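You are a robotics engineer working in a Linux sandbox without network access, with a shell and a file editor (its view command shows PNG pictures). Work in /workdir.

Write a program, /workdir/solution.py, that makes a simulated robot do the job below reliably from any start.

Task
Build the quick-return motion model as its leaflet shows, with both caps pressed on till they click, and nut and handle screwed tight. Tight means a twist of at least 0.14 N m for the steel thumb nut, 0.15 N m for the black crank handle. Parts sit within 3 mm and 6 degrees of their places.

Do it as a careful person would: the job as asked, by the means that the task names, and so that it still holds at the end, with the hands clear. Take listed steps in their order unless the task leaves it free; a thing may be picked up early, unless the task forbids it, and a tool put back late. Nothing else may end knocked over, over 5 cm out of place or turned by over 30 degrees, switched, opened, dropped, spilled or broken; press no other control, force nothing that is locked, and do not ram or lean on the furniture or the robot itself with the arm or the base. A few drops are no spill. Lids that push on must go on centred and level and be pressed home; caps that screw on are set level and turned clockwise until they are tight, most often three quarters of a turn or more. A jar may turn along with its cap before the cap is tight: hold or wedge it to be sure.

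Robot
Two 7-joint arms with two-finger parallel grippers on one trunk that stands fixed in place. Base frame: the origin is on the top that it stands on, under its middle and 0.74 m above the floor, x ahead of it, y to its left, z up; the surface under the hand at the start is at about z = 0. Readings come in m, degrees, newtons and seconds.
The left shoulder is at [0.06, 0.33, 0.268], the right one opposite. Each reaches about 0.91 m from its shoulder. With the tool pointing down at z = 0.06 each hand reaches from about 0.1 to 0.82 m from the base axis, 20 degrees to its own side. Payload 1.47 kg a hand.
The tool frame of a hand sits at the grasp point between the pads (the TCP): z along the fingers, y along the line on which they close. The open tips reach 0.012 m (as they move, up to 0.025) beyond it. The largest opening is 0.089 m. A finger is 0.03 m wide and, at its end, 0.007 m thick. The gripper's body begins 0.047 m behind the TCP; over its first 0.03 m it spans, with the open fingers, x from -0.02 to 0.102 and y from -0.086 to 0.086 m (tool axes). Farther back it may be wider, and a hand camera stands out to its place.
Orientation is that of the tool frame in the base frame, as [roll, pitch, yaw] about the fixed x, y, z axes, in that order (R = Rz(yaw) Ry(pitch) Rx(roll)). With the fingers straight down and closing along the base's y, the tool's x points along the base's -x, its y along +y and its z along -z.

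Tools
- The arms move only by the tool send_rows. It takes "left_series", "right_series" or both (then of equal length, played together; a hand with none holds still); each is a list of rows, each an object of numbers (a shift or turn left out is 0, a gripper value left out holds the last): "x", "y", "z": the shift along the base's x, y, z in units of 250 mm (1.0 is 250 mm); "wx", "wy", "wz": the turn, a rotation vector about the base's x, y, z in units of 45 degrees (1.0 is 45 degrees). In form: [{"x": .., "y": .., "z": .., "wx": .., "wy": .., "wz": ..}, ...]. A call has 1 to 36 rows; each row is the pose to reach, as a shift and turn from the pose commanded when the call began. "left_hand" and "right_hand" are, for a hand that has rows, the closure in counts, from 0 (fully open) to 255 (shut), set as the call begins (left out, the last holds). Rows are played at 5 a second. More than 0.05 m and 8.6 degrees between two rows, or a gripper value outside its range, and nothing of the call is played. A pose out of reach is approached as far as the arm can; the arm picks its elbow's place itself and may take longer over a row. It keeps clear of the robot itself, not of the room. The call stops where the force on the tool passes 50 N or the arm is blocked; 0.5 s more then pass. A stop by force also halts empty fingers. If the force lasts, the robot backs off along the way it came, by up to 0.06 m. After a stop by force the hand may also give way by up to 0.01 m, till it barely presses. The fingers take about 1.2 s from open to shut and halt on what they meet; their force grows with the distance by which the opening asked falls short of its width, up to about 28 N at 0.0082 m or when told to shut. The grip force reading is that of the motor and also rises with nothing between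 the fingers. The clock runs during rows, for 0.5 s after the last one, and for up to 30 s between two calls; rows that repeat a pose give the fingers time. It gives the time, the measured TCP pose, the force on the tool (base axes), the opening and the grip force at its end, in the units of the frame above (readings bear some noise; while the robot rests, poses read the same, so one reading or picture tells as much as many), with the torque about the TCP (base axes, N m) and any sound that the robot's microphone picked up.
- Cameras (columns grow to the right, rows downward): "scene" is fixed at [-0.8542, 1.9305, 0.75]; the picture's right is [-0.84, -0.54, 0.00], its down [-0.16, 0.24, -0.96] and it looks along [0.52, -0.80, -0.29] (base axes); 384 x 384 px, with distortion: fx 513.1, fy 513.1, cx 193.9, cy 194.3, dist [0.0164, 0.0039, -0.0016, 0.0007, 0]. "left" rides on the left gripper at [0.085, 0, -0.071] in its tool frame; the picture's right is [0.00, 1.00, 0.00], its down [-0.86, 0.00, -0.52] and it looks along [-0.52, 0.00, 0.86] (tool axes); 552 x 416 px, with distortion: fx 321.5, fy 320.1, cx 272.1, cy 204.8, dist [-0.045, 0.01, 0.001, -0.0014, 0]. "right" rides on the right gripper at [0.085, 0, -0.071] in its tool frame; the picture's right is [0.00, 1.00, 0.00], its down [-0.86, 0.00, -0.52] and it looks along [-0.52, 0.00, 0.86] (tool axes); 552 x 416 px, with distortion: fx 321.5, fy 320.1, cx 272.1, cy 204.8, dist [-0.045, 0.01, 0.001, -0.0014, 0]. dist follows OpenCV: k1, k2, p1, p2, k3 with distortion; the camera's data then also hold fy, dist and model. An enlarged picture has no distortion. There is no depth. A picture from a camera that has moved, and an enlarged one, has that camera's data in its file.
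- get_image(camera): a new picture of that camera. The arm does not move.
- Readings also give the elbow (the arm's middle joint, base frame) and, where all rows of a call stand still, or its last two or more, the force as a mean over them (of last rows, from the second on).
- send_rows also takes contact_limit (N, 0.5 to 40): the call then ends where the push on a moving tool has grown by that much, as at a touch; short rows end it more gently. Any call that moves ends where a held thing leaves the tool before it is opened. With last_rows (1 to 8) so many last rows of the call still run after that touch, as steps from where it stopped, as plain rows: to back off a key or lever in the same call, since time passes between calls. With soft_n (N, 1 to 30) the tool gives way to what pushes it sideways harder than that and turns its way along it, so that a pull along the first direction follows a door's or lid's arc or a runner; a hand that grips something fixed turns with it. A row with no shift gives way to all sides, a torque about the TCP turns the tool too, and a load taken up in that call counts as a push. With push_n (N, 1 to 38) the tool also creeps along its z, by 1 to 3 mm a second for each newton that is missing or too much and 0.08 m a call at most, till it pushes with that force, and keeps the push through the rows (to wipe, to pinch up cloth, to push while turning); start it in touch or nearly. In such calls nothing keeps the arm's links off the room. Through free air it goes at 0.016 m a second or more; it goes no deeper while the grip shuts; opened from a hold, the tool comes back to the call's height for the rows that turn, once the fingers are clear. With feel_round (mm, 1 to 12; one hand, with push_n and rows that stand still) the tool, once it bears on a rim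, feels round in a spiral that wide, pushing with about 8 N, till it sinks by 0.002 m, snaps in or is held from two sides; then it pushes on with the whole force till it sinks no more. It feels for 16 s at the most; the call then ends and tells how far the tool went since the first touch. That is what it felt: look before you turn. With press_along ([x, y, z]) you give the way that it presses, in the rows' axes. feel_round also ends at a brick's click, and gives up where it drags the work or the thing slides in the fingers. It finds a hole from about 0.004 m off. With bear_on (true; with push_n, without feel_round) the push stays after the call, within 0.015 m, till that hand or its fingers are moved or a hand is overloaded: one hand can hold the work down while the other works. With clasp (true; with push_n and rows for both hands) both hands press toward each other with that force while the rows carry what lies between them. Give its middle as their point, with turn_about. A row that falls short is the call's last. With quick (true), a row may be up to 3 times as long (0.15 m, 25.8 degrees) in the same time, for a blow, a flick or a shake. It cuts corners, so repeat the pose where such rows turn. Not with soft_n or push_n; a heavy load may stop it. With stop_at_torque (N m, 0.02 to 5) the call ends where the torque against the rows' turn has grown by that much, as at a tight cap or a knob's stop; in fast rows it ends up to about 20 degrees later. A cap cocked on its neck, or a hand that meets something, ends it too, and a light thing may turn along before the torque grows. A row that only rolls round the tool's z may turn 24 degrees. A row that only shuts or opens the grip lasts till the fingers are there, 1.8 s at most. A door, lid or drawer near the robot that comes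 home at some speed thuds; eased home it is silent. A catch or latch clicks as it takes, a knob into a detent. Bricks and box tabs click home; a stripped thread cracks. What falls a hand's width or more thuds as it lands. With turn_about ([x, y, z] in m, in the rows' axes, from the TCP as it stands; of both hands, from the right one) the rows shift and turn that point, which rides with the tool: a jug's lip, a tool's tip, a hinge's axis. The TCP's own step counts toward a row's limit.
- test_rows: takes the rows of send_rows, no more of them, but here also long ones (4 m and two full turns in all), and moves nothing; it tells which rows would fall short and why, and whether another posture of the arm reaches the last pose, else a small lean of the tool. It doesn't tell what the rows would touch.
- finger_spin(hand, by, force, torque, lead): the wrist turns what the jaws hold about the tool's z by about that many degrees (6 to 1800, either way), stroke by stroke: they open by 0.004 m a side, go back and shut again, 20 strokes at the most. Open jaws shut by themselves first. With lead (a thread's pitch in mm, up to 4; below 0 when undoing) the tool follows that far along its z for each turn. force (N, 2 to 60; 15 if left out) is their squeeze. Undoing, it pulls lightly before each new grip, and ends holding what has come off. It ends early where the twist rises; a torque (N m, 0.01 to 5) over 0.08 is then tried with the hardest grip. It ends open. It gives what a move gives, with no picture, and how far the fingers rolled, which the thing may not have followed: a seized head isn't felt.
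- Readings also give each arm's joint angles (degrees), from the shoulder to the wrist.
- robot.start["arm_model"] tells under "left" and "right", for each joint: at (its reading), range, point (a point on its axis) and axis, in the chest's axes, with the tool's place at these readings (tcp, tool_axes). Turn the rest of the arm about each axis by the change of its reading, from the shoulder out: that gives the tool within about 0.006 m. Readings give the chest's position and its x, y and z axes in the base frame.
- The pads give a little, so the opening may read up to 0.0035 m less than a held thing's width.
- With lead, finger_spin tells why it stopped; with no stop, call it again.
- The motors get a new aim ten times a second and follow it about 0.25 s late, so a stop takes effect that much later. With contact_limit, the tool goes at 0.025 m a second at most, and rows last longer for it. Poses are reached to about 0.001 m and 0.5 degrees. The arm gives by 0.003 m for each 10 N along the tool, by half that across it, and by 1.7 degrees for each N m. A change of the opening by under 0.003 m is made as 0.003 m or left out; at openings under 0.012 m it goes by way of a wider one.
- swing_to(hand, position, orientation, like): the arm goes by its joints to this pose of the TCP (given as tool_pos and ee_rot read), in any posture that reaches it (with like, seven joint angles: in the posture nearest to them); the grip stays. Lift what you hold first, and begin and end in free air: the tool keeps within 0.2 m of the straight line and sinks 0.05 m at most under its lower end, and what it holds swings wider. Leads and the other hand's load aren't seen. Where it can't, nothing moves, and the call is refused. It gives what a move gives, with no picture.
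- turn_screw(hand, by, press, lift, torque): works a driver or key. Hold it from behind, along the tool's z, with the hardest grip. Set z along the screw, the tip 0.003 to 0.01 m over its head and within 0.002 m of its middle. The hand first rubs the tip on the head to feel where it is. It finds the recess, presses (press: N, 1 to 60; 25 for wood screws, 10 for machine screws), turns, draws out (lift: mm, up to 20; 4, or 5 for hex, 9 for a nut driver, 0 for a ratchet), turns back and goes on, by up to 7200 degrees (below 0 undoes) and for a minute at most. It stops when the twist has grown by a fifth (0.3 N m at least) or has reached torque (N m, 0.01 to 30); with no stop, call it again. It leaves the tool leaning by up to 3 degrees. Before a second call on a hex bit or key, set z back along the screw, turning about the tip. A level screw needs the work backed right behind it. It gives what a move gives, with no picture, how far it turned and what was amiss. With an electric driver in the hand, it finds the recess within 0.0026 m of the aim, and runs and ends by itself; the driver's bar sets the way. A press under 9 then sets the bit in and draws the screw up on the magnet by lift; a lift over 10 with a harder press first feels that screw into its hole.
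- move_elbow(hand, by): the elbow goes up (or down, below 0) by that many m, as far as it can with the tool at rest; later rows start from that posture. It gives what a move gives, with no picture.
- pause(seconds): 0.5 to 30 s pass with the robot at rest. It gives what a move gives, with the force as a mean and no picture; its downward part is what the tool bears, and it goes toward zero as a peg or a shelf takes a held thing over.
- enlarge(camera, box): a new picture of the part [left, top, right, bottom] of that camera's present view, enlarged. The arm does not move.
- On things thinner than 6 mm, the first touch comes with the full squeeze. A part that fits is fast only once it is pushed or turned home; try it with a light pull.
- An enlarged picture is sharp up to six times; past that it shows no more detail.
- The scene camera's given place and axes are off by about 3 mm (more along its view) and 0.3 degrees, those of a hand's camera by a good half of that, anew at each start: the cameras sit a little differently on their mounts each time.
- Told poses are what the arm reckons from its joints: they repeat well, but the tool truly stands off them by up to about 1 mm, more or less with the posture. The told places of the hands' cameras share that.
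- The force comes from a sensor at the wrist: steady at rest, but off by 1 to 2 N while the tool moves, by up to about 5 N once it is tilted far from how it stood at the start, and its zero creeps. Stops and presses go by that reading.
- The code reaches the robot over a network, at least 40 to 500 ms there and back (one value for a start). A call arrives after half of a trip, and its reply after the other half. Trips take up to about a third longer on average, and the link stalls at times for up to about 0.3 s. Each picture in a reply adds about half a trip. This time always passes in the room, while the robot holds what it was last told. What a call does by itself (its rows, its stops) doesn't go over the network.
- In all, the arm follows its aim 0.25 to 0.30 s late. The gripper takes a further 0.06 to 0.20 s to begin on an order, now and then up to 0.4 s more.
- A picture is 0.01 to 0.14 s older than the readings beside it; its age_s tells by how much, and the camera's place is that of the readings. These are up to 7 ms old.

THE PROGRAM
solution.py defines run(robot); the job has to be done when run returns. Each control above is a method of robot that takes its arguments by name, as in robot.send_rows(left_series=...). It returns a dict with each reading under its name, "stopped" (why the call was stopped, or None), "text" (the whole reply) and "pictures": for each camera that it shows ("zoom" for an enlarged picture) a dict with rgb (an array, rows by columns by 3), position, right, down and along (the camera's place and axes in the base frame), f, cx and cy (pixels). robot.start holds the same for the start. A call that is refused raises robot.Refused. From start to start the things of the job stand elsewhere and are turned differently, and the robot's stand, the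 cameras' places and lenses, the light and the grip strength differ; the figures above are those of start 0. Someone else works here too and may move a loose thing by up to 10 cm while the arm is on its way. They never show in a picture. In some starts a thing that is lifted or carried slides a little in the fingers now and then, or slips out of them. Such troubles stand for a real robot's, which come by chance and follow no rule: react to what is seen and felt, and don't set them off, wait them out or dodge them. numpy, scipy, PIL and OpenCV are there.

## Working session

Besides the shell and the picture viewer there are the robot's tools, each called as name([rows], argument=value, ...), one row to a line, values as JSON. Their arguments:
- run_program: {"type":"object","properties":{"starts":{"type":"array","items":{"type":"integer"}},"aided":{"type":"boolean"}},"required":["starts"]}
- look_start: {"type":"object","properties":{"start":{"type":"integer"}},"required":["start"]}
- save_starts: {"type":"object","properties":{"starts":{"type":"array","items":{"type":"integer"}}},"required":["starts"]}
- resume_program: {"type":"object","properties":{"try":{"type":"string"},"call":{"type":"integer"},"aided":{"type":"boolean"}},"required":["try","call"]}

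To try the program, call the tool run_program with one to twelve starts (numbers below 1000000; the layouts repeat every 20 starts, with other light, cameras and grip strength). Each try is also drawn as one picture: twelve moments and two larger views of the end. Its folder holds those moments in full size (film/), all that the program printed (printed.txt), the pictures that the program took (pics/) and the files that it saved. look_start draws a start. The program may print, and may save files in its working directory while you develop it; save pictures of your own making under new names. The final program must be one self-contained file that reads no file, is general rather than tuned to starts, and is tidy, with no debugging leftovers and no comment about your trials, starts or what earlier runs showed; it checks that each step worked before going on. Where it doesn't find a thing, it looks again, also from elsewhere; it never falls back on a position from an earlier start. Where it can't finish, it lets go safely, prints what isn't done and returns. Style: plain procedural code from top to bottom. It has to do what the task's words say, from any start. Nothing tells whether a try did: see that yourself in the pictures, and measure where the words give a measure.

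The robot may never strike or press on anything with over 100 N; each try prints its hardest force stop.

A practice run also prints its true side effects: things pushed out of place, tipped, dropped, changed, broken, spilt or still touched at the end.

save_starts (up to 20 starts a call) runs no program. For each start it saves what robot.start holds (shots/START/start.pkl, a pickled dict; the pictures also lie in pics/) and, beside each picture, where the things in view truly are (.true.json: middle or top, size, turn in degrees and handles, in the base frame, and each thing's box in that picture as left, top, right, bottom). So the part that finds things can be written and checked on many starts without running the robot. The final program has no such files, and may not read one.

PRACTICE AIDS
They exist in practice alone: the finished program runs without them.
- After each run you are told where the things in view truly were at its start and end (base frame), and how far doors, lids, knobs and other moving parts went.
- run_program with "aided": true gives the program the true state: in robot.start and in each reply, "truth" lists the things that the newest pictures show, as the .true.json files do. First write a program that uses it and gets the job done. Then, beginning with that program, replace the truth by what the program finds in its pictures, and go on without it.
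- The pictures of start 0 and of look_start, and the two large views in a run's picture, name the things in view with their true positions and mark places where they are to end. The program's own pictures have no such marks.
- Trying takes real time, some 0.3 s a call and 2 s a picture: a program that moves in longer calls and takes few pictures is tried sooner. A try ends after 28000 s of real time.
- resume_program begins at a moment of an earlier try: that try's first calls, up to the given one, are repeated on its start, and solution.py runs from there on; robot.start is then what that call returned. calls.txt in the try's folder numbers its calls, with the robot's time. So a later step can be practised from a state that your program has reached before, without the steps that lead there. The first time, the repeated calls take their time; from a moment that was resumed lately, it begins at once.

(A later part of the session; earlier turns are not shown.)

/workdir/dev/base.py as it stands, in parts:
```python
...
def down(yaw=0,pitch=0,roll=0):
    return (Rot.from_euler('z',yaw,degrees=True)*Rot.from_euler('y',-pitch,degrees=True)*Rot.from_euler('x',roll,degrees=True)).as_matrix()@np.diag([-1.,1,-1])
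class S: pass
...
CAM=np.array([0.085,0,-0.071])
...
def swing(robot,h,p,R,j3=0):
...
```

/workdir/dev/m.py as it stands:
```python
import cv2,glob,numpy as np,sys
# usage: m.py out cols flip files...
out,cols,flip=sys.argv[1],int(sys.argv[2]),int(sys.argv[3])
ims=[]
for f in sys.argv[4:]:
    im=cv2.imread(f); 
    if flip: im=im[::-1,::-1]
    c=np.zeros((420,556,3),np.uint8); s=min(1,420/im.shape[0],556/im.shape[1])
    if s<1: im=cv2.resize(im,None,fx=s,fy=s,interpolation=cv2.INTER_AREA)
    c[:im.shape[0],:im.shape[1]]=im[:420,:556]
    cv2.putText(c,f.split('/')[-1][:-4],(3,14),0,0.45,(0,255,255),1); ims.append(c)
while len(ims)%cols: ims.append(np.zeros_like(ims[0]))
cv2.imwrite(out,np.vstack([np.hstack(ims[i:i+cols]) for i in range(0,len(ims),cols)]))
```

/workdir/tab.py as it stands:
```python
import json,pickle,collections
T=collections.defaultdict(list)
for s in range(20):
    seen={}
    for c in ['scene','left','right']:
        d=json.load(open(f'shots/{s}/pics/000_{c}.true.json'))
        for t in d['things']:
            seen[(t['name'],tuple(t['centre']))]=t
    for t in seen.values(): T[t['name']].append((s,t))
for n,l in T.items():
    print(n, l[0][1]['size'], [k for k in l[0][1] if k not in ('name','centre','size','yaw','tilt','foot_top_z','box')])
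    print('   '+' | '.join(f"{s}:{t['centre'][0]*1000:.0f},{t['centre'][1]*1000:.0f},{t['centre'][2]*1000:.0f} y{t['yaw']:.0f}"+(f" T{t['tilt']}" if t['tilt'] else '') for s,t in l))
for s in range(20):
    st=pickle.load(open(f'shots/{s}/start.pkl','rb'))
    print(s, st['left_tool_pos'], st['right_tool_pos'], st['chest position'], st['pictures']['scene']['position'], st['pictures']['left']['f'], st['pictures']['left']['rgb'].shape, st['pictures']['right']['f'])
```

View /workdir/v/a.png

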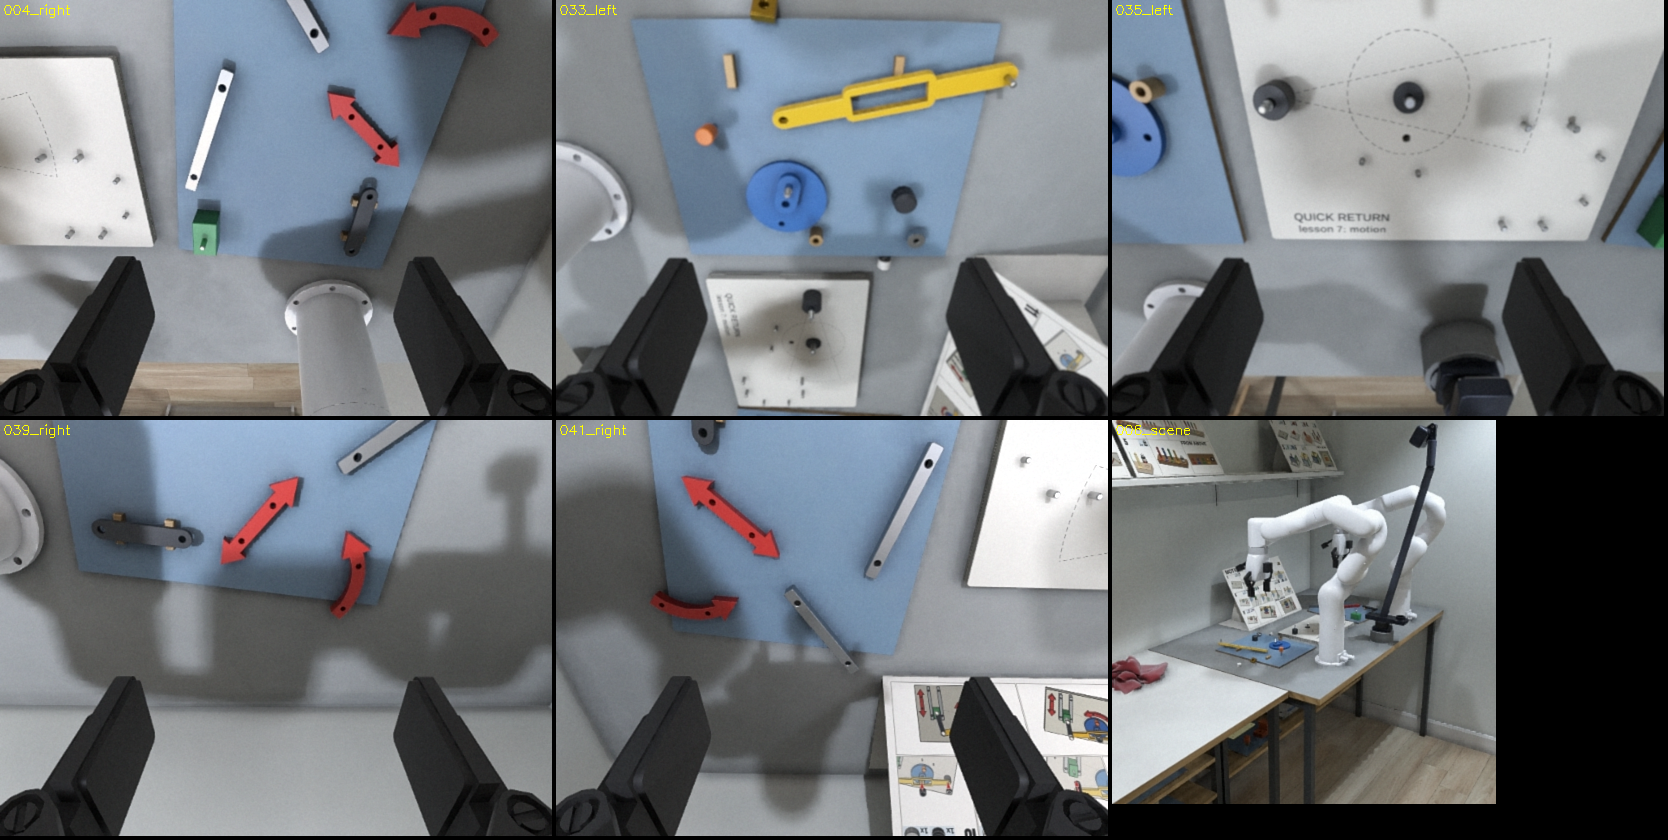

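```bash
cd /workdir
cat >> dev/base.py <<'E'
def which(robot):
    for s in range(20):
        st=pickle.load(open(f'/workdir/shots/{s}/start.pkl','rb'))
        if np.abs(np.array(st['left_tool_pos'])-robot.start['left_tool_pos']).max()<0.002: return s
def sview(robot,h,P,half,yaw,pitch,d=0.21):
    R=down(yaw,pitch); al=R@np.array([-0.517,0,0.856])
    if swing(robot,h,np.array(P)-al*d-R@CAM,R) is None: return
    robot.pause(seconds=0.5)
    a=half*321.5/d
    return robot.enlarge(camera=h,box=[272-a,205-a*.75,272+a,205+a*.75])
E
cat dev/base.py > solution.py; cat >> solution.py <<'E'
def run(robot):
    S.r=robot.start
    s=which(robot)
    swing(robot,'left',[0.35,0.4,0.25],down(-90)); swing(robot,'right',[0.35,-0.33,0.25],down(-90))
    if s==0:
        for P,hf in [((0.306,0.329,0.027),.055),((0.239,0.41,0.026),.03),((0.298,0.51,0.01),.03),((0.51,0.457,0.03),.03),((0.434,0.329,0.019),.03),((0.454,0.275,0.015),.03),((0.333,0.187,0.035),.035),((0.332,0.08,0.02),.035),((0.31,-0.04,0.02),.04)]:
            sview(robot,'left',P,hf,-90,35,0.25)
        swing(robot,'left',[0.35,0.4,0.25],down(-90))
        for P,hf in [((0.216,-0.174,0.03),.045),((0.227,-0.348,0.021),.06),((0.331,-0.186,0.015),.08)]:
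            sview(robot,'right',P,hf,-90,20,0.25)
    if s==1:
        for y,p in [(-90,-31),(-90,10)]:
            sview(robot,'left',(0.226,0.234,0.007),.02,y,p); sview(robot,'left',(0.29,0.29,0.013),.025,y,p)
        for y,p in [(-90,-31),(-90,10)]: sview(robot,'right',(0.487,-0.375,0.006),.08,y,p)
        sview(robot,'right',(0.487,-0.33,0.006),.03,0,20)
    if s==11:
        for y,p in [(-90,-31),(-90,20),(-135,20),(-10,20)]: sview(robot,'left',(0.5,0.252,0.01),.025,y,p)
        swing(robot,'left',[0.35,0.4,0.25],down(-90))
        for y,p in [(-90,-31),(-90,10),(-10,10)]: sview(robot,'right',(0.406,-0.263,0.016),.045,y,p)
    if s==17:
        for y,p in [(-90,-31),(-90,30)]: sview(robot,'left',(0.378,0.043,0.018),.03,y,p,0.23)
E
```

```text
(no output)
```

run_program(starts=[0,1,11,17])

```text
start 0: the program ran to its end; ended at 47 s after 39 calls; force stops 0; side effects: none; picture: runs/007_start0/film.png
truly, at the start (base frame, m): motion board middle [0.297, 0.051, 0.028], turned -91.0 degrees; blue crank wheel middle [0.306, 0.329, 0.027], turned -14.0 degrees; orange timing pin middle [0.239, 0.41, 0.026], turned 116.0 degrees; yellow slotted arm middle [0.41, 0.437, 0.025], turned 11.0 degrees; brass slide block middle [0.298, 0.51, 0.01], turned 171.0 degrees; guide rail middle [0.331, -0.186, 0.015], turned -112.0 degrees; guide rail middle [0.459, -0.256, 0.015], turned 125.0 degrees; green ram middle [0.216, -0.174, 0.03], turned -95.0 degrees; black link middle [0.227, -0.348, 0.021], turned -7.0 degrees; curved red arrow middle [0.427, -0.394, 0.014], turned 91.0 degrees; double red arrow middle [0.334, -0.34, 0.014], turned -43.0 degrees; white push cap middle [0.422, 0.23, 0.008], turned -5.0 degrees; white push cap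 middle [0.319, 0.569, 0.007], turned -173.0 degrees; steel thumb nut middle [0.454, 0.275, 0.015], turned 52.0 degrees; black crank handle middle [0.434, 0.329, 0.019], turned -110.0 degrees; parts board middle [0.34, 0.372, 0.014], turned -91.0 degrees
truly, at the end (base frame, m): motion board middle [0.297, 0.051, 0.028], turned -91.0 degrees; blue crank wheel middle [0.306, 0.329, 0.027], turned -14.0 degrees; orange timing pin middle [0.239, 0.41, 0.026], turned 116.0 degrees; yellow slotted arm middle [0.41, 0.437, 0.025], turned 11.0 degrees; brass slide block middle [0.298, 0.51, 0.01], turned 171.0 degrees; guide rail middle [0.331, -0.186, 0.015], turned -112.0 degrees; guide rail middle [0.459, -0.256, 0.015], turned 125.0 degrees; green ram middle [0.216, -0.174, 0.03], turned -95.0 degrees; black link middle [0.227, -0.348, 0.021], turned -7.0 degrees; curved red arrow middle [0.427, -0.394, 0.014], turned 91.0 degrees; double red arrow middle [0.334, -0.34, 0.014], turned -43.0 degrees; white push cap middle [0.422, 0.23, 0.008], turned -5.0 degrees; white push cap middle [0.319, 0.569, 0.007], turned -173.0 degrees; steel thumb nut middle [0.454, 0.275, 0.015], turned 52.0 degrees; black crank handle middle [0.434, 0.329, 0.019], turned -110.0 degrees; parts board middle [0.321, -0.281, 0.009], turned -97.0 degrees
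swing left [0.35 0.4  0.25] [-14. -35.   0. 145.   0.  71.  76.] [-15.0, -35.5, 1.1, 144.9, 0.8, 70.4, 75.8] 5.1 [-0.0003  0.0001 -0.0007] None
swing right [ 0.35 -0.33  0.25] [  0. -37.   0. 146.  -0.  71. -90.] [1.4, -37.4, -1.4, 146.1, -0.7, 71.1, -89.5] 7.2 [-0.0003 -0.0008 -0.0003] None
swing left [0.306 0.447 0.119] [-45.  -9.   0. 147.  26.  69.  30.] [-42.5, -8.6, -2.0, 147.5, 25.6, 69.2, 30.4] 9.0 [-0.0004 -0.0004 -0.0004] None
swing left [0.239 0.528 0.118] [-61.  -4.   0. 142.  17.  74.  19.] [-50.1, -3.9, -11.1, 141.9, 16.0, 73.9, 20.2] 11.8 [-0.0004 -0.0004 -0.0002] None
swing left [0.298 0.628 0.102] [-61.  18.   0. 117.  17.  77.  21.] [-59.4, 17.7, -1.7, 117.1, 16.9, 77.4, 20.2] 14.8 [-0.0002  0.0004 -0.0002] None
swing left [0.51  0.575 0.122] [-40.  32.   0.  93.  26.  81.  40.] [-39.5, 32.4, -0.6, 92.0, 26.5, 81.2, 39.6] 17.6 [ 0.0018 -0.0011 -0.0002] None
swing left [0.434 0.447 0.111] [-33.  10.   0. 128.  32.  67.  38.] [-34.2, 9.4, 1.6, 128.4, 31.7, 66.2, 38.1] 20.8 [-0.0001 -0.0006 -0.0001] None
swing left [0.454 0.393 0.107] [-25.   9.   0. 131.  36.  62.  42.] [-24.0, 8.5, -0.8, 130.8, 36.2, 62.3, 41.8] 23.4 [-0.0003 -0.0003 -0.0005] None
swing left [0.333 0.305 0.127] [-19. -21.   0. 159.  38.  61.  47.] [-20.8, -21.3, 1.9, 158.9, 38.9, 61.6, 46.1] 27.1 [0.0005 0.0002 0.    ] None
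swing left [0.332 0.198 0.112] [  7. -22.   0. 164.  51.  47.  57.] [6.2, -22.3, 0.4, 164.2, 51.5, 46.8, 57.3] 29.9 [ 0.0003  0.0001 -0.0002] None
swing left [0.31  0.078 0.112] [ 37. -18.   0. 162.  67.  30.  69.] [36.5, -17.7, 0.0, 162.1, 66.4, 30.1, 68.8] 32.9 [ 0.0007  0.0002 -0.0004] None
swing left [0.35 0.4  0.25] [-14. -35.   0. 145.   0.  71.  76.] [-14.1, -35.2, 0.5, 144.7, 0.4, 70.7, 76.1] 37.3 [ 0.0001 -0.0006 -0.0001] None
swing right [ 0.216 -0.084  0.149] [ 64. -14.   0. 144.  -9.  69. -21.] [62.1, -13.6, 2.1, 143.5, -9.0, 68.6, -21.5] 39.5 [-0.0002  0.0001 -0.0006] None
swing right [ 0.227 -0.258  0.14 ] [ 42. -46.   0. 168. -16.  72. -42.] [41.5, -46.6, 0.0, 168.6, -15.5, 72.0, -41.9] 42.5 [-0.0004 -0.0001 -0.    ] None
swing right [ 0.331 -0.096  0.134] [ 48.  -2.   0. 135. -15.  63. -33.] [45.6, -2.2, 2.9, 134.8, -14.6, 63.3, -33.2] 45.9 [0.0002 0.0003 0.0002] None

start 1: the program ran to its end; ended at 39 s after 23 calls; force stops 0; side effects: none; picture: runs/007_start1/film.png
truly, at the start (base frame, m): motion board middle [0.281, 0.054, 0.028], turned -87.0 degrees; blue crank wheel middle [0.206, 0.369, 0.027], turned -8.0 degrees; orange timing pin middle [0.359, 0.287, 0.026], turned -138.0 degrees; yellow slotted arm middle [0.457, 0.437, 0.02], turned -28.0 degrees; brass slide block middle [0.29, 0.29, 0.013], turned -7.0 degrees; guide rail middle [0.343, -0.209, 0.015], turned 11.0 degrees; guide rail middle [0.487, -0.375, 0.006], turned -93.0 degrees; green ram middle [0.474, -0.255, 0.03], turned -89.0 degrees; black link middle [0.225, -0.346, 0.021], turned -4.0 degrees; curved red arrow middle [0.257, -0.189, 0.014], turned -135.0 degrees; double red arrow middle [0.345, -0.363, 0.014], turned -173.0 degrees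; white push cap middle [0.226, 0.234, 0.007], turned -50.0 degrees; white push cap middle [0.478, 0.393, 0.015], turned 177.0 degrees; steel thumb nut middle [0.428, 0.36, 0.015], turned 112.0 degrees; black crank handle middle [0.333, 0.384, 0.019], turned 106.0 degrees; motion model leaflet middle [0.624, 0.04, 0.133], turned -90.0 degrees
truly, at the end (base frame, m): motion board middle [0.281, 0.054, 0.028], turned -87.0 degrees; blue crank wheel middle [0.206, 0.369, 0.027], turned -8.0 degrees; orange timing pin middle [0.359, 0.287, 0.026], turned -138.0 degrees; yellow slotted arm middle [0.457, 0.437, 0.02], turned -28.0 degrees; brass slide block middle [0.29, 0.29, 0.013], turned -7.0 degrees; guide rail middle [0.343, -0.209, 0.015], turned 11.0 degrees; guide rail middle [0.487, -0.375, 0.006], turned -93.0 degrees; green ram middle [0.474, -0.255, 0.03], turned -89.0 degrees; black link middle [0.225, -0.346, 0.021], turned -4.0 degrees; curved red arrow middle [0.257, -0.189, 0.014], turned -135.0 degrees; double red arrow middle [0.345, -0.363, 0.014], turned -173.0 degrees; white push cap middle [0.226, 0.234, 0.007], turned -50.0 degrees; white push cap middle [0.478, 0.393, 0.015], turned 177.0 degrees; parts board middle [0.323, 0.41, 0.014], turned -81.0 degrees; parts board middle [0.315, -0.274, 0.009], turned -94.0 degrees; motion model leaflet middle [0.624, 0.04, 0.133], turned -90.0 degrees
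swing left [0.35 0.4  0.25] [-14. -35.   0. 145.   0.  71.  76.] [-14.1, -35.2, 0.5, 144.6, 0.2, 70.8, 76.4] 5.3 [-0.0002  0.0004  0.0002] None
swing right [ 0.35 -0.33  0.25] [  0. -37.   0. 146.  -0.  71. -90.] [1.2, -37.2, -1.1, 145.9, -0.7, 71.3, -89.3] 7.3 [-0.0001 -0.0006 -0.0002] None
swing left [0.226 0.198 0.112] [ 56. -19.   0. 157. -18.  69. 156.] [53.9, -19.1, 2.1, 157.1, -17.5, 69.2, 155.9] 9.8 [-0.0002 -0.0003 -0.0003] None
swing left [0.29  0.254 0.118] [ 39. -20.   0. 157. -26.  66. 145.] [36.7, -19.9, 2.0, 157.3, -25.4, 65.3, 143.9] 12.4 [0.0003 0.0003 0.0001] None
swing left [0.226 0.276 0.11 ] [   6.  -68.    0. -177.   11.   65.   91.] [86.7, -50.8, -54.8, 162.1, 138.5, -52.9, -21.9] 18.2 [ 0.0002 -0.0003  0.0003] None
swing left [0.29  0.332 0.116] [ -9. -41.   0. 171.  13.  52.  74.] [-9.4, -41.0, 0.8, 171.0, 13.2, 52.5, 72.9] 23.0 [ 0.0001  0.0002 -0.    ] None
swing right [ 0.487 -0.411  0.111] [ -24.   12.    0.  124.   32.   62. -134.] [-23.8, 12.2, 0.1, 123.9, 32.5, 61.7, -133.8] 26.5 [ 0.0003 -0.0005  0.0001] None
swing right [ 0.487 -0.333  0.109] [  4.   3.   0. 135. -15.  44. -76.] [-2.5, 3.0, 6.0, 134.8, -14.8, 44.0, -75.4] 30.0 [0.0003 0.0005 0.0001] None
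swing right [ 0.428 -0.33   0.1  ] [  0. -15.   0. 165.   0.  10. 180.] [-4.9, -15.2, 6.6, 165.3, 7.1, 9.7, 174.9] 37.3 [-0.0002  0.0001 -0.0002] None

start 11: the program ran to its end; ended at 43 s after 24 calls; force stops 0; side effects: none; picture: runs/007_start11/film.png
truly, at the start (base frame, m): motion board middle [0.302, -0.085, 0.028], turned -92.0 degrees; blue crank wheel middle [0.243, 0.171, 0.027], turned -85.0 degrees; orange timing pin middle [0.458, 0.182, 0.026], turned 171.0 degrees; yellow slotted arm middle [0.247, 0.285, 0.02], turned 16.0 degrees; brass slide block middle [0.5, 0.252, 0.01], turned -131.0 degrees; guide rail middle [0.23, -0.327, 0.015], turned -81.0 degrees; guide rail middle [0.207, -0.434, 0.015], turned -39.0 degrees; green ram middle [0.406, -0.263, 0.016], turned 117.0 degrees; black link middle [0.233, -0.526, 0.021], turned 5.0 degrees; curved red arrow middle [0.322, -0.409, 0.014], turned 55.0 degrees; double red arrow middle [0.416, -0.522, 0.014], turned 21.0 degrees; white push cap middle [0.349, 0.186, 0.015], turned 68.0 degrees; white push cap middle [0.24, 0.256, 0.015], turned 58.0 degrees; steel thumb nut middle [0.238, 0.362, 0.015], turned -121.0 degrees; black crank handle middle [0.344, 0.384, 0.015], turned -176.0 degrees; motion model leaflet middle [0.61, -0.136, 0.133], turned -85.0 degrees
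truly, at the end (base frame, m): motion board middle [0.302, -0.085, 0.028], turned -92.0 degrees; blue crank wheel middle [0.243, 0.171, 0.027], turned -85.0 degrees; orange timing pin middle [0.458, 0.182, 0.026], turned 171.0 degrees; yellow slotted arm middle [0.247, 0.285, 0.02], turned 16.0 degrees; brass slide block middle [0.5, 0.252, 0.01], turned -131.0 degrees; guide rail middle [0.23, -0.327, 0.015], turned -81.0 degrees; guide rail middle [0.207, -0.434, 0.015], turned -39.0 degrees; green ram middle [0.406, -0.263, 0.016], turned 117.0 degrees; curved red arrow middle [0.322, -0.409, 0.014], turned 55.0 degrees; double red arrow middle [0.416, -0.522, 0.014], turned 21.0 degrees; white push cap middle [0.349, 0.186, 0.015], turned 68.0 degrees; white push cap middle [0.24, 0.256, 0.015], turned 58.0 degrees; steel thumb nut middle [0.238, 0.362, 0.015], turned -121.0 degrees; black crank handle middle [0.344, 0.384, 0.015], turned -176.0 degrees; parts board middle [0.311, -0.442, 0.009], turned -85.0 degrees; motion model leaflet middle [0.61, -0.136, 0.133], turned -85.0 degrees
swing left [0.35 0.4  0.25] [-14. -35.   0. 145.  -0.  71.  76.] [-15.2, -35.5, 1.3, 145.0, 0.9, 70.4, 75.6] 5.1 [-0.0004  0.0001 -0.0004] None
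swing right [ 0.35 -0.33  0.25] [  0. -37.   0. 146.   0.  71. -90.] [2.2, -37.2, -1.7, 145.9, -1.3, 71.2, -88.9] 10.6 [ 0.0001 -0.0004 -0.0002] None
swing left [0.5   0.216 0.115] [ 27.  16.   0. 118. -31.  65. 135.] [27.1, 15.8, -0.4, 118.1, -30.4, 64.6, 134.4] 13.3 [-0.0007  0.0011 -0.0004] None
swing left [0.5   0.311 0.104] [ -5.   7.   0. 131.  28.  47.  65.] [-2.3, 7.0, -3.1, 131.5, 28.5, 46.9, 64.0] 17.3 [ 0.0002 -0.0003 -0.0002] None
swing left [0.542 0.294 0.104] [ -2.  22.   0. 108.  15.  65.  35.] [-2.1, 22.0, 0.5, 108.3, 14.6, 65.4, 35.5] 20.6 [-0.0004  0.0005  0.0007] None
swing left [0.442 0.262 0.104] [  10.  -12.    0.  161.   -0.   11. -180.] [19.9, -12.2, -11.8, 161.3, -8.7, 10.8, -174.0] 26.6 [-0.0005  0.0002 -0.0001] None
swing left [0.35 0.4  0.25] [-14. -35.   0. 145.  -0.  71.  76.] [-14.9, -35.2, 1.1, 144.6, 0.6, 70.7, 75.7] 33.3 [-0.0001  0.0002  0.0003] None
swing right [ 0.406 -0.299  0.121] [ -11.   -8.    0.  148.   39.   54. -128.] [-9.7, -8.3, -1.4, 147.6, 38.5, 54.2, -127.9] 34.9 [ 0.0004  0.0001 -0.0002] None
swing right [ 0.406 -0.221  0.119] [ 22.  -8.   0. 145. -13.  48. -59.] [21.1, -7.8, 0.9, 144.7, -12.4, 47.5, -59.1] 38.1 [ 0.0002  0.     -0.0004] None
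swing right [ 0.365 -0.256  0.119] [  16.  -27.    0.  165.   -8.   33. -148.] [16.9, -27.4, -1.5, 165.1, -9.1, 33.6, -147.4] 41.7 [-0.0004  0.0004  0.0001] None

start 17: the program ran to its end; ended at 18 s after 8 calls; force stops 0; side effects: none; picture: runs/007_start17/film.png
truly, at the start (base frame, m): motion board middle [0.293, -0.136, 0.028], turned -91.0 degrees; blue crank wheel middle [0.188, 0.158, 0.027], turned -98.0 degrees; orange timing pin middle [0.378, 0.043, 0.018], turned -12.0 degrees; yellow slotted arm middle [0.307, 0.348, 0.02], turned -14.0 degrees; brass slide block middle [0.247, 0.262, 0.013], turned 48.0 degrees; guide rail middle [0.213, -0.402, 0.015], turned -61.0 degrees; guide rail middle [0.331, -0.474, 0.015], turned 126.0 degrees; green ram middle [0.377, -0.372, 0.03], turned 139.0 degrees; black link middle [0.229, -0.549, 0.021], turned -8.0 degrees; curved red arrow middle [0.462, -0.444, 0.014], turned -4.0 degrees; double red arrow middle [0.411, -0.589, 0.014], turned -6.0 degrees; white push cap middle [0.284, 0.097, 0.015], turned 119.0 degrees; white push cap middle [0.479, 0.275, 0.015], turned 19.0 degrees; steel thumb nut middle [0.428, 0.075, 0.015], turned 4.0 degrees; black crank handle middle [0.277, 0.138, 0.019], turned -170.0 degrees; motion model leaflet middle [0.628, -0.074, 0.133], turned -91.0 degrees
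truly, at the end (base frame, m): motion board middle [0.293, -0.136, 0.028], turned -91.0 degrees; blue crank wheel middle [0.188, 0.158, 0.027], turned -98.0 degrees; orange timing pin middle [0.378, 0.043, 0.018], turned -12.0 degrees; yellow slotted arm middle [0.307, 0.348, 0.02], turned -14.0 degrees; brass slide block middle [0.247, 0.262, 0.013], turned 48.0 degrees; guide rail middle [0.213, -0.402, 0.015], turned -61.0 degrees; guide rail middle [0.331, -0.474, 0.015], turned 126.0 degrees; green ram middle [0.377, -0.372, 0.03], turned 139.0 degrees; black link middle [0.229, -0.549, 0.021], turned -8.0 degrees; curved red arrow middle [0.462, -0.444, 0.014], turned -4.0 degrees; double red arrow middle [0.411, -0.589, 0.014], turned -6.0 degrees; white push cap middle [0.284, 0.097, 0.015], turned 119.0 degrees; white push cap middle [0.479, 0.275, 0.015], turned 19.0 degrees; steel thumb nut middle [0.428, 0.075, 0.015], turned 4.0 degrees; black crank handle middle [0.277, 0.138, 0.019], turned -170.0 degrees; parts board middle [0.315, 0.218, 0.014], turned -97.0 degrees
swing left [0.35 0.4  0.25] [-14. -35.   0. 145.   0.  71.  76.] [-14.7, -35.3, 0.9, 144.7, 0.7, 70.5, 75.7] 5.2 [0.0005 0.     0.0002] None
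swing right [ 0.35 -0.33  0.25] [  0. -37.   0. 146.   0.  71. -90.] [2.2, -37.5, -1.7, 146.1, -1.1, 71.1, -88.9] 10.1 [-0.0001  0.0002 -0.0001] None
swing left [0.378 0.007 0.143] [ 54.  22.   0. 103. -18.  82. 151.] [54.1, 22.0, 0.4, 102.7, -17.8, 81.9, 151.2] 12.5 [-0.0001 -0.0011 -0.0006] None
swing left [0.378 0.135 0.11 ] [ 21. -11.   0. 154.  51.  37.  69.] [22.0, -10.8, -0.8, 154.2, 51.4, 36.2, 69.0] 16.4 [-0.0002  0.0002 -0.0005] None
```

```bash
cd /workdir; python3 dev/m.py v/a.png 3 1 runs/007_start0/pics/*zoom.png;  python3 dev/m.py v/b.png 4 1 runs/007_start1/pics/*zoom.png runs/007_start11/pics/*zoom.png runs/007_start17/pics/*zoom.png
```

```text
(no output)
```

View /workdir/v/a.png

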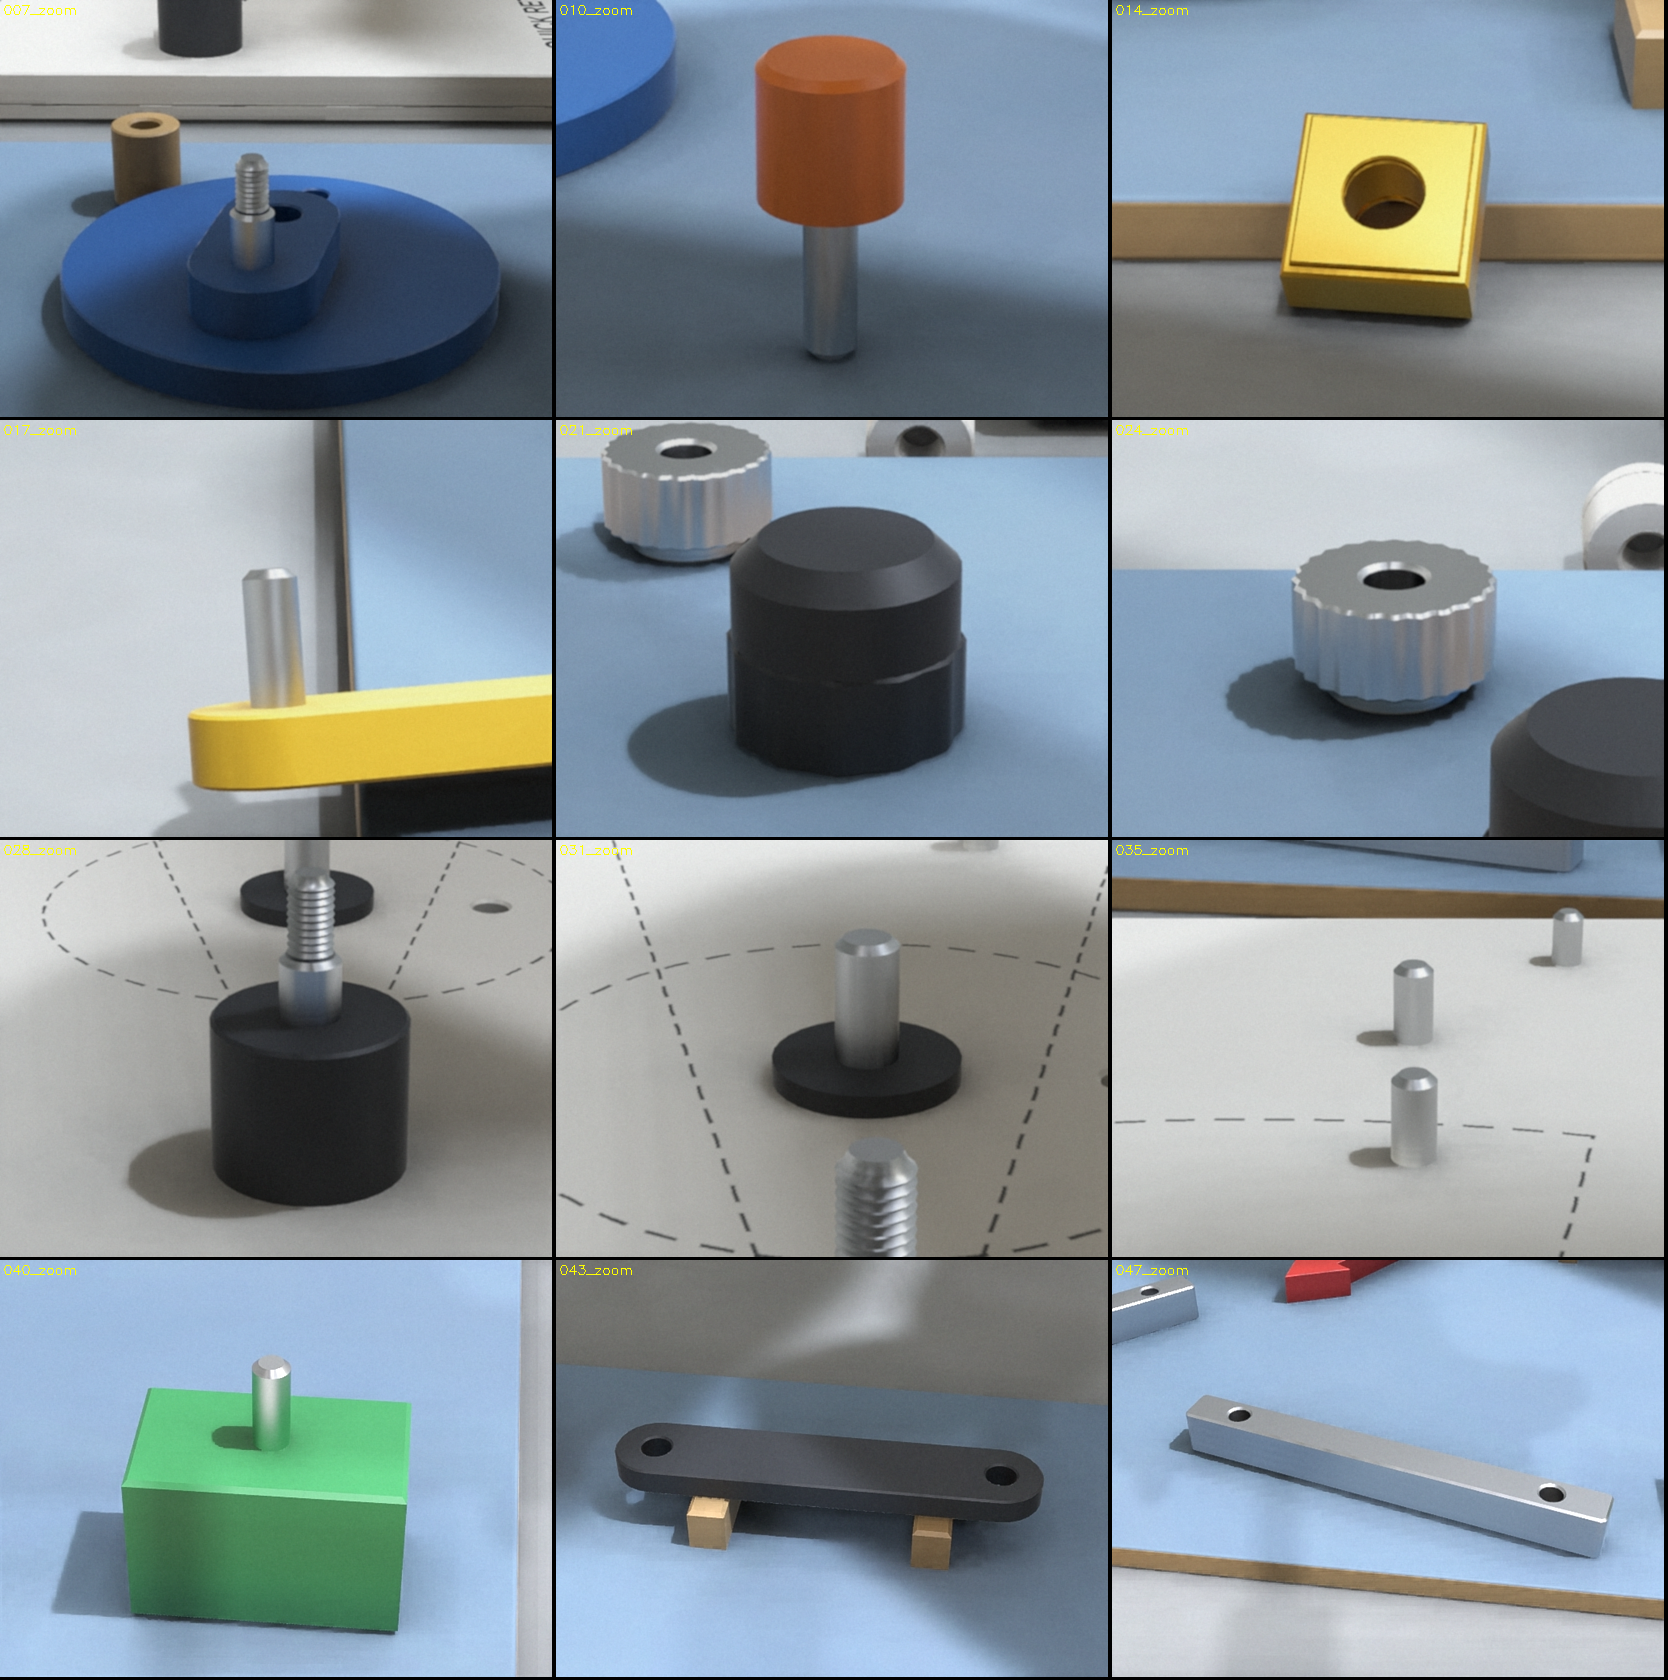

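View /workdir/v/b.png

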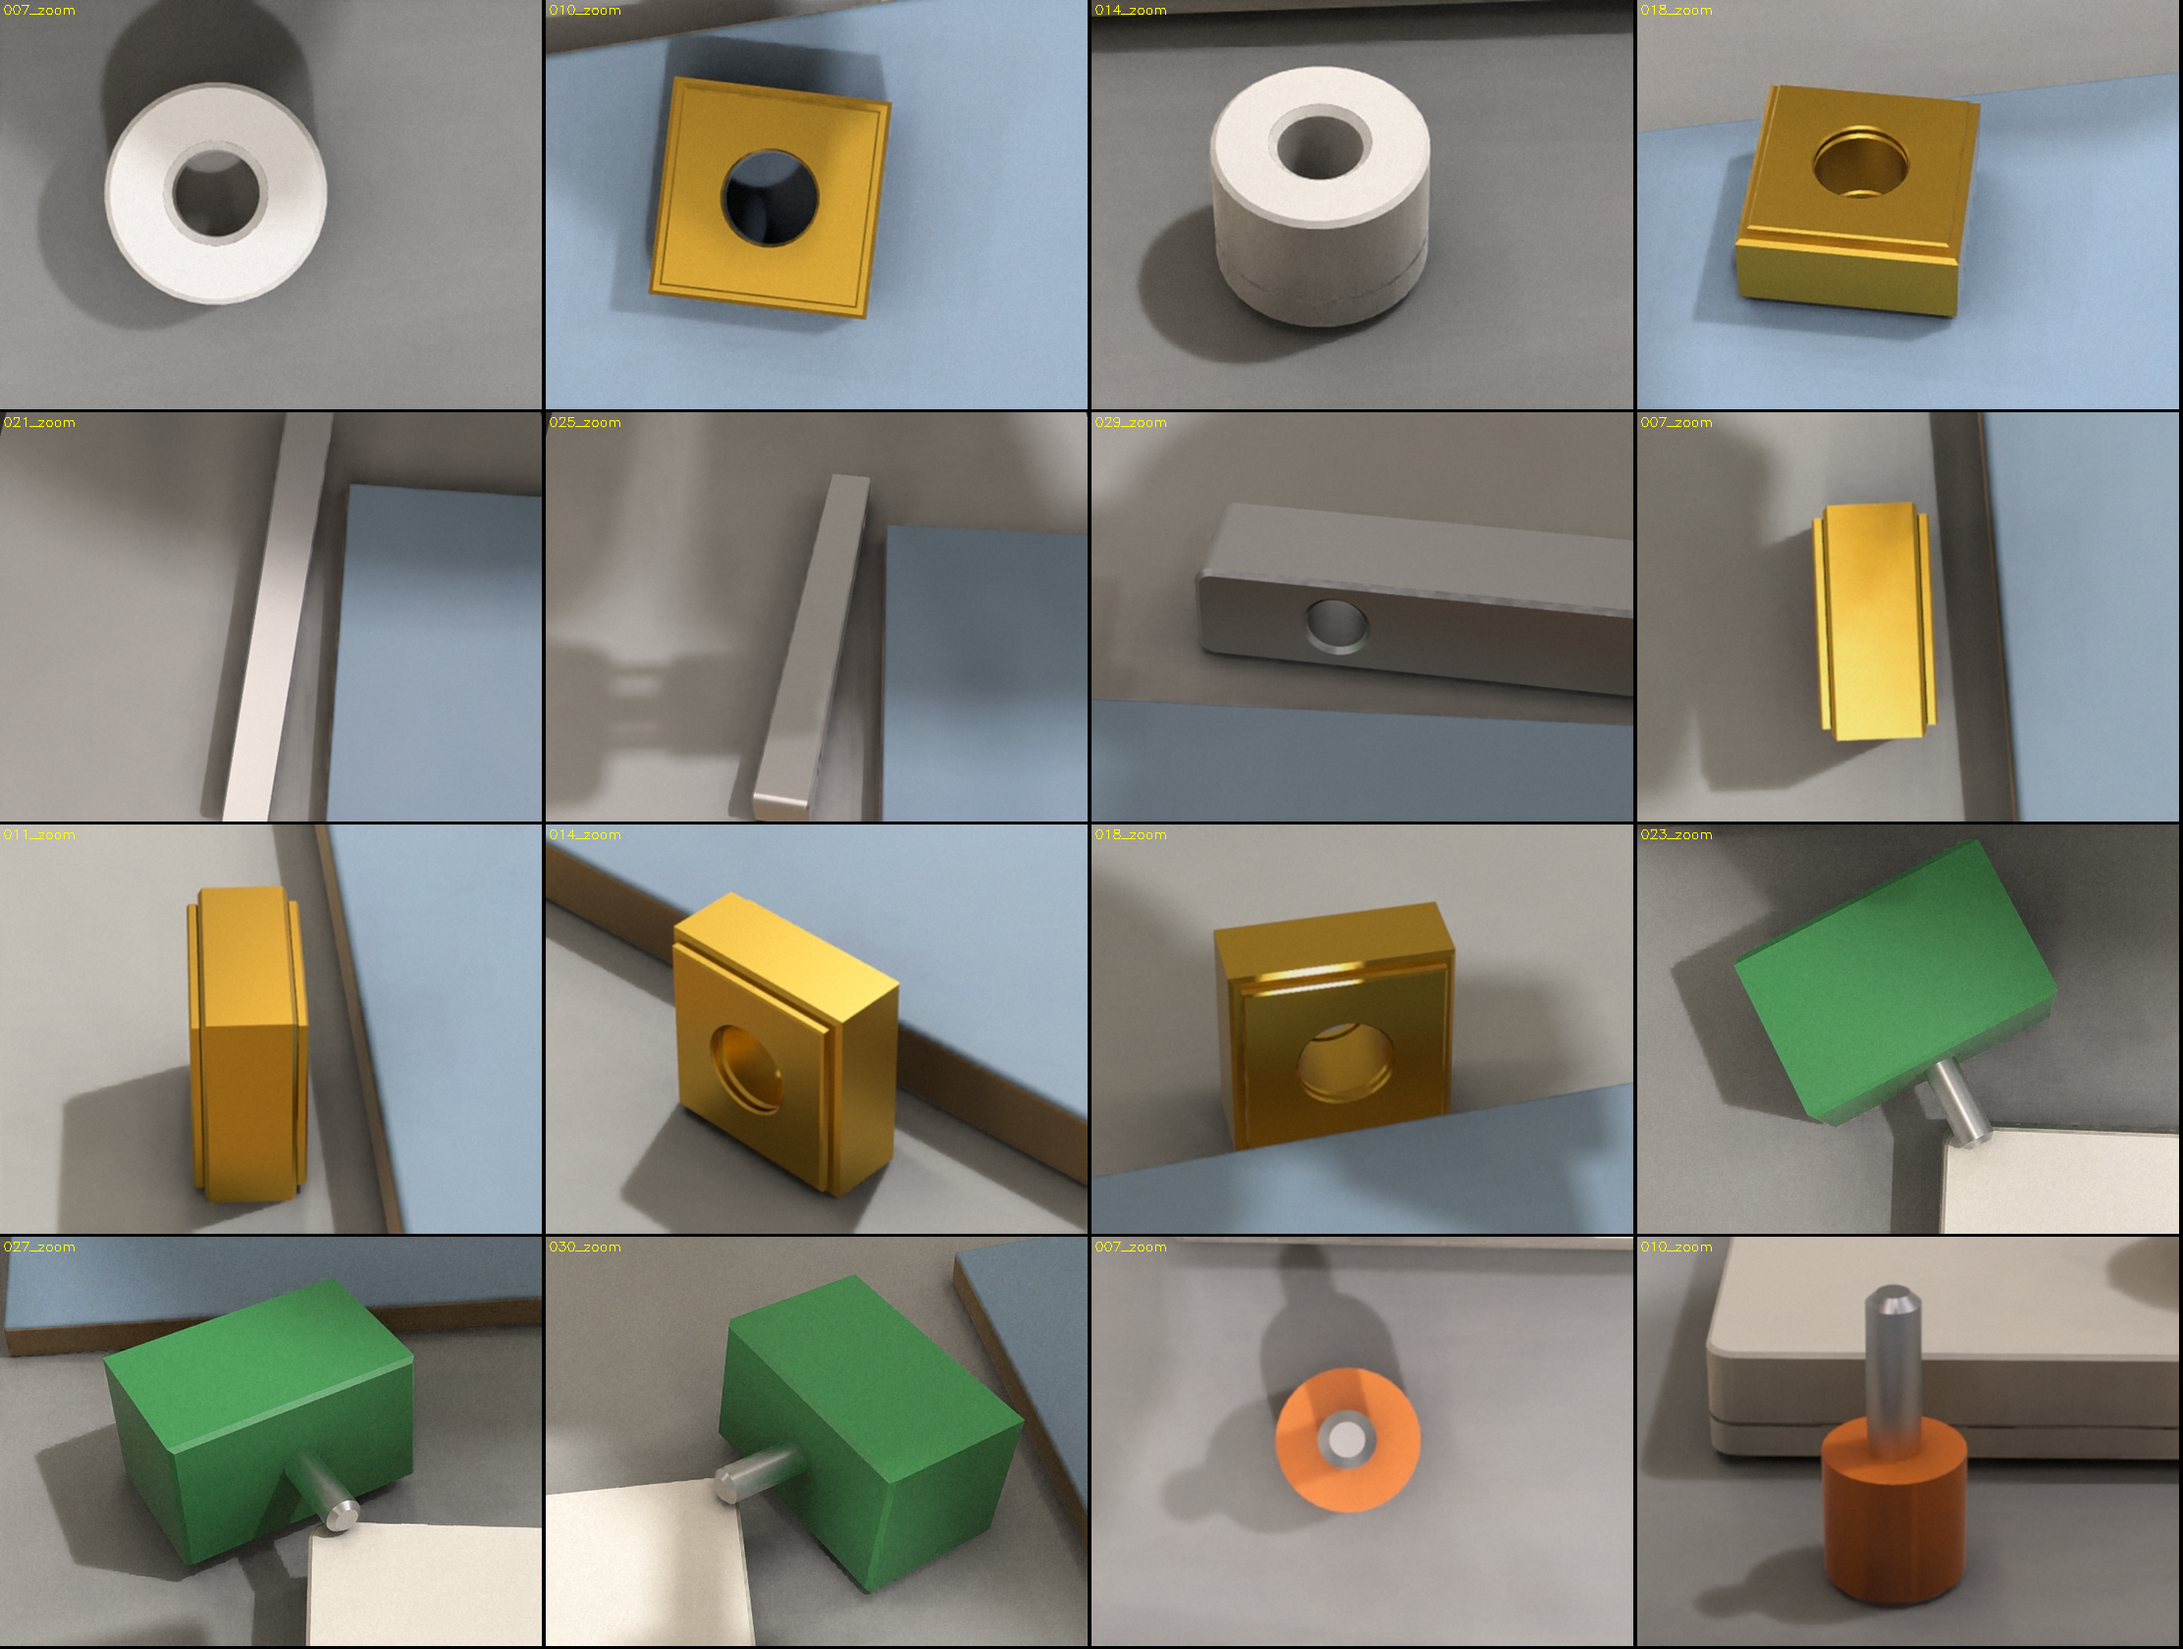

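```bash
cd /workdir; cat dev/base.py > solution.py; cat >> solution.py <<'E'
def hand(robot,h,c):
    S.r=robot.send_rows(**{h+'_series':[{}]*8,h+'_hand':c}); print(c,S.r[h+'_gripper_width'],S.r[h+'_finger_force'],S.r['time'])
def run(robot):
    S.r=robot.start
    swing(robot,'left',[0.35,0.4,0.25],down(-90)); swing(robot,'right',[0.35,-0.15,0.15],down(180))
    R=down(-90,58.9)
    swing(robot,'left',np.array([0.35,0.2,0.17])-R@CAM,R)
    for yaw in [180,90]:
        swing(robot,'right',[0.35,-0.15,0.15],down(yaw))
        for c in [0,128,205]:
            hand(robot,'right',c); print(S.r['right_tool_pos'],S.r['right_ee_rot'])
            robot.enlarge(camera='left',box=[272-110,205-50,272+110,205+115])
        robot.enlarge(camera='left',box=[272-45,205-55,272+45,205+12])
        robot.get_image(camera='left')
    for c in [0,30,60,90,120,150,180,200,220,240,255]:
        hand(robot,'right',c)
    swing(robot,'right',[0.3,0.0,0.1],down(180)) if 0 else None
E
```

```text
(no output)
```

run_program(starts=[0])

```text
start 0: the program ran to its end; ended at 65 s after 32 calls; force stops 0; side effects: none; picture: runs/008_start0/film.png
truly, at the start (base frame, m): motion board middle [0.297, 0.051, 0.028], turned -91.0 degrees; blue crank wheel middle [0.306, 0.329, 0.027], turned -14.0 degrees; orange timing pin middle [0.239, 0.41, 0.026], turned 116.0 degrees; yellow slotted arm middle [0.41, 0.437, 0.025], turned 11.0 degrees; brass slide block middle [0.298, 0.51, 0.01], turned 171.0 degrees; guide rail middle [0.331, -0.186, 0.015], turned -112.0 degrees; guide rail middle [0.459, -0.256, 0.015], turned 125.0 degrees; green ram middle [0.216, -0.174, 0.03], turned -95.0 degrees; black link middle [0.227, -0.348, 0.021], turned -7.0 degrees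; curved red arrow middle [0.427, -0.394, 0.014], turned 91.0 degrees; double red arrow middle [0.334, -0.34, 0.014], turned -43.0 degrees; white push cap middle [0.422, 0.23, 0.008], turned -5.0 degrees; white push cap middle [0.319, 0.569, 0.007], turned -173.0 degrees; steel thumb nut middle [0.454, 0.275, 0.015], turned 52.0 degrees; black crank handle middle [0.434, 0.329, 0.019], turned -110.0 degrees; parts board middle [0.34, 0.372, 0.014], turned -91.0 degrees
truly, at the end (base frame, m): motion board middle [0.297, 0.051, 0.028], turned -91.0 degrees; blue crank wheel middle [0.306, 0.329, 0.027], turned -14.0 degrees; orange timing pin middle [0.239, 0.41, 0.026], turned 116.0 degrees; yellow slotted arm middle [0.41, 0.437, 0.025], turned 11.0 degrees; brass slide block middle [0.298, 0.51, 0.01], turned 171.0 degrees; guide rail middle [0.331, -0.186, 0.015], turned -112.0 degrees; guide rail middle [0.459, -0.256, 0.015], turned 125.0 degrees; green ram middle [0.216, -0.174, 0.03], turned -95.0 degrees; black link middle [0.227, -0.348, 0.021], turned -7.0 degrees; curved red arrow middle [0.427, -0.394, 0.014], turned 91.0 degrees; double red arrow middle [0.334, -0.34, 0.014], turned -43.0 degrees; black crank handle middle [0.434, 0.329, 0.019], turned -110.0 degrees; parts board middle [0.321, -0.281, 0.009], turned -97.0 degrees; motion model leaflet middle [0.63, 0.027, 0.133], turned -91.0 degrees; parts board middle [0.34, 0.372, 0.014], turned -91.0 degrees
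swing left [0.35 0.4  0.25] [-14. -35.   0. 145.   0.  71.  76.] [-15.0, -35.5, 1.1, 144.9, 0.8, 70.4, 75.8] 5.1 [-0.0003  0.0001 -0.0007] None
swing right [ 0.35 -0.15  0.15] [ 32. -19.   0. 150.  -0.  49.  32.] [30.7, -18.7, 1.1, 149.5, 0.4, 49.3, 31.3] 9.4 [-0.0002 -0.0002  0.    ] None
swing left [0.35  0.095 0.206] [ 12. -23.   0. 157.  74.  61.  53.] [10.8, -22.3, 0.9, 157.0, 73.5, 61.3, 52.8] 11.8 [-0.0001 -0.0005  0.0001] None
swing right [ 0.35 -0.15  0.15] [ 32. -19.   0. 150.  -0.  49.  32.] [30.7, -18.7, 1.1, 149.5, 0.5, 49.3, 31.2] 12.7 [-0.0001 -0.0001  0.    ] None
0 0.0888 0.1 15.0
[0.3499, -0.1501, 0.1501] [179.9, 0.1, 0.2]
128 0.0444 0.0 18.3
[0.3498, -0.1501, 0.15] [179.9, 0.1, 0.2]
205 0.0177 0.1 21.5
[0.3499, -0.1501, 0.15] [179.9, 0.1, 0.2]
swing right [ 0.35 -0.15  0.15] [ 32. -19.   0. 150.  -0.  49. 122.] [29.6, -18.8, 2.1, 149.7, 1.1, 49.0, 120.9] 24.9 [-0.0002  0.0002 -0.0001] None
0 0.0888 0.0 28.2
[0.3498, -0.1498, 0.1498] [180.0, 0.2, -89.9]
128 0.0441 0.0 31.4
[0.3498, -0.1498, 0.1498] [180.0, 0.2, -89.9]
205 0.0168 0.1 34.6
[0.3498, -0.1498, 0.1498] [180.0, 0.2, -89.9]
0 0.0888 0.0 38.7
30 0.0789 0.0 41.4
60 0.0681 0.1 44.1
90 0.0579 0.0 46.6
120 0.0468 0.2 49.3
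150 0.0369 0.1 52.0
180 0.0261 0.0 54.7
200 0.0189 0.1 57.2
220 0.012 0.2 59.9
240 0.006 0.1 62.5
255 0.0 22.1 65.0
```

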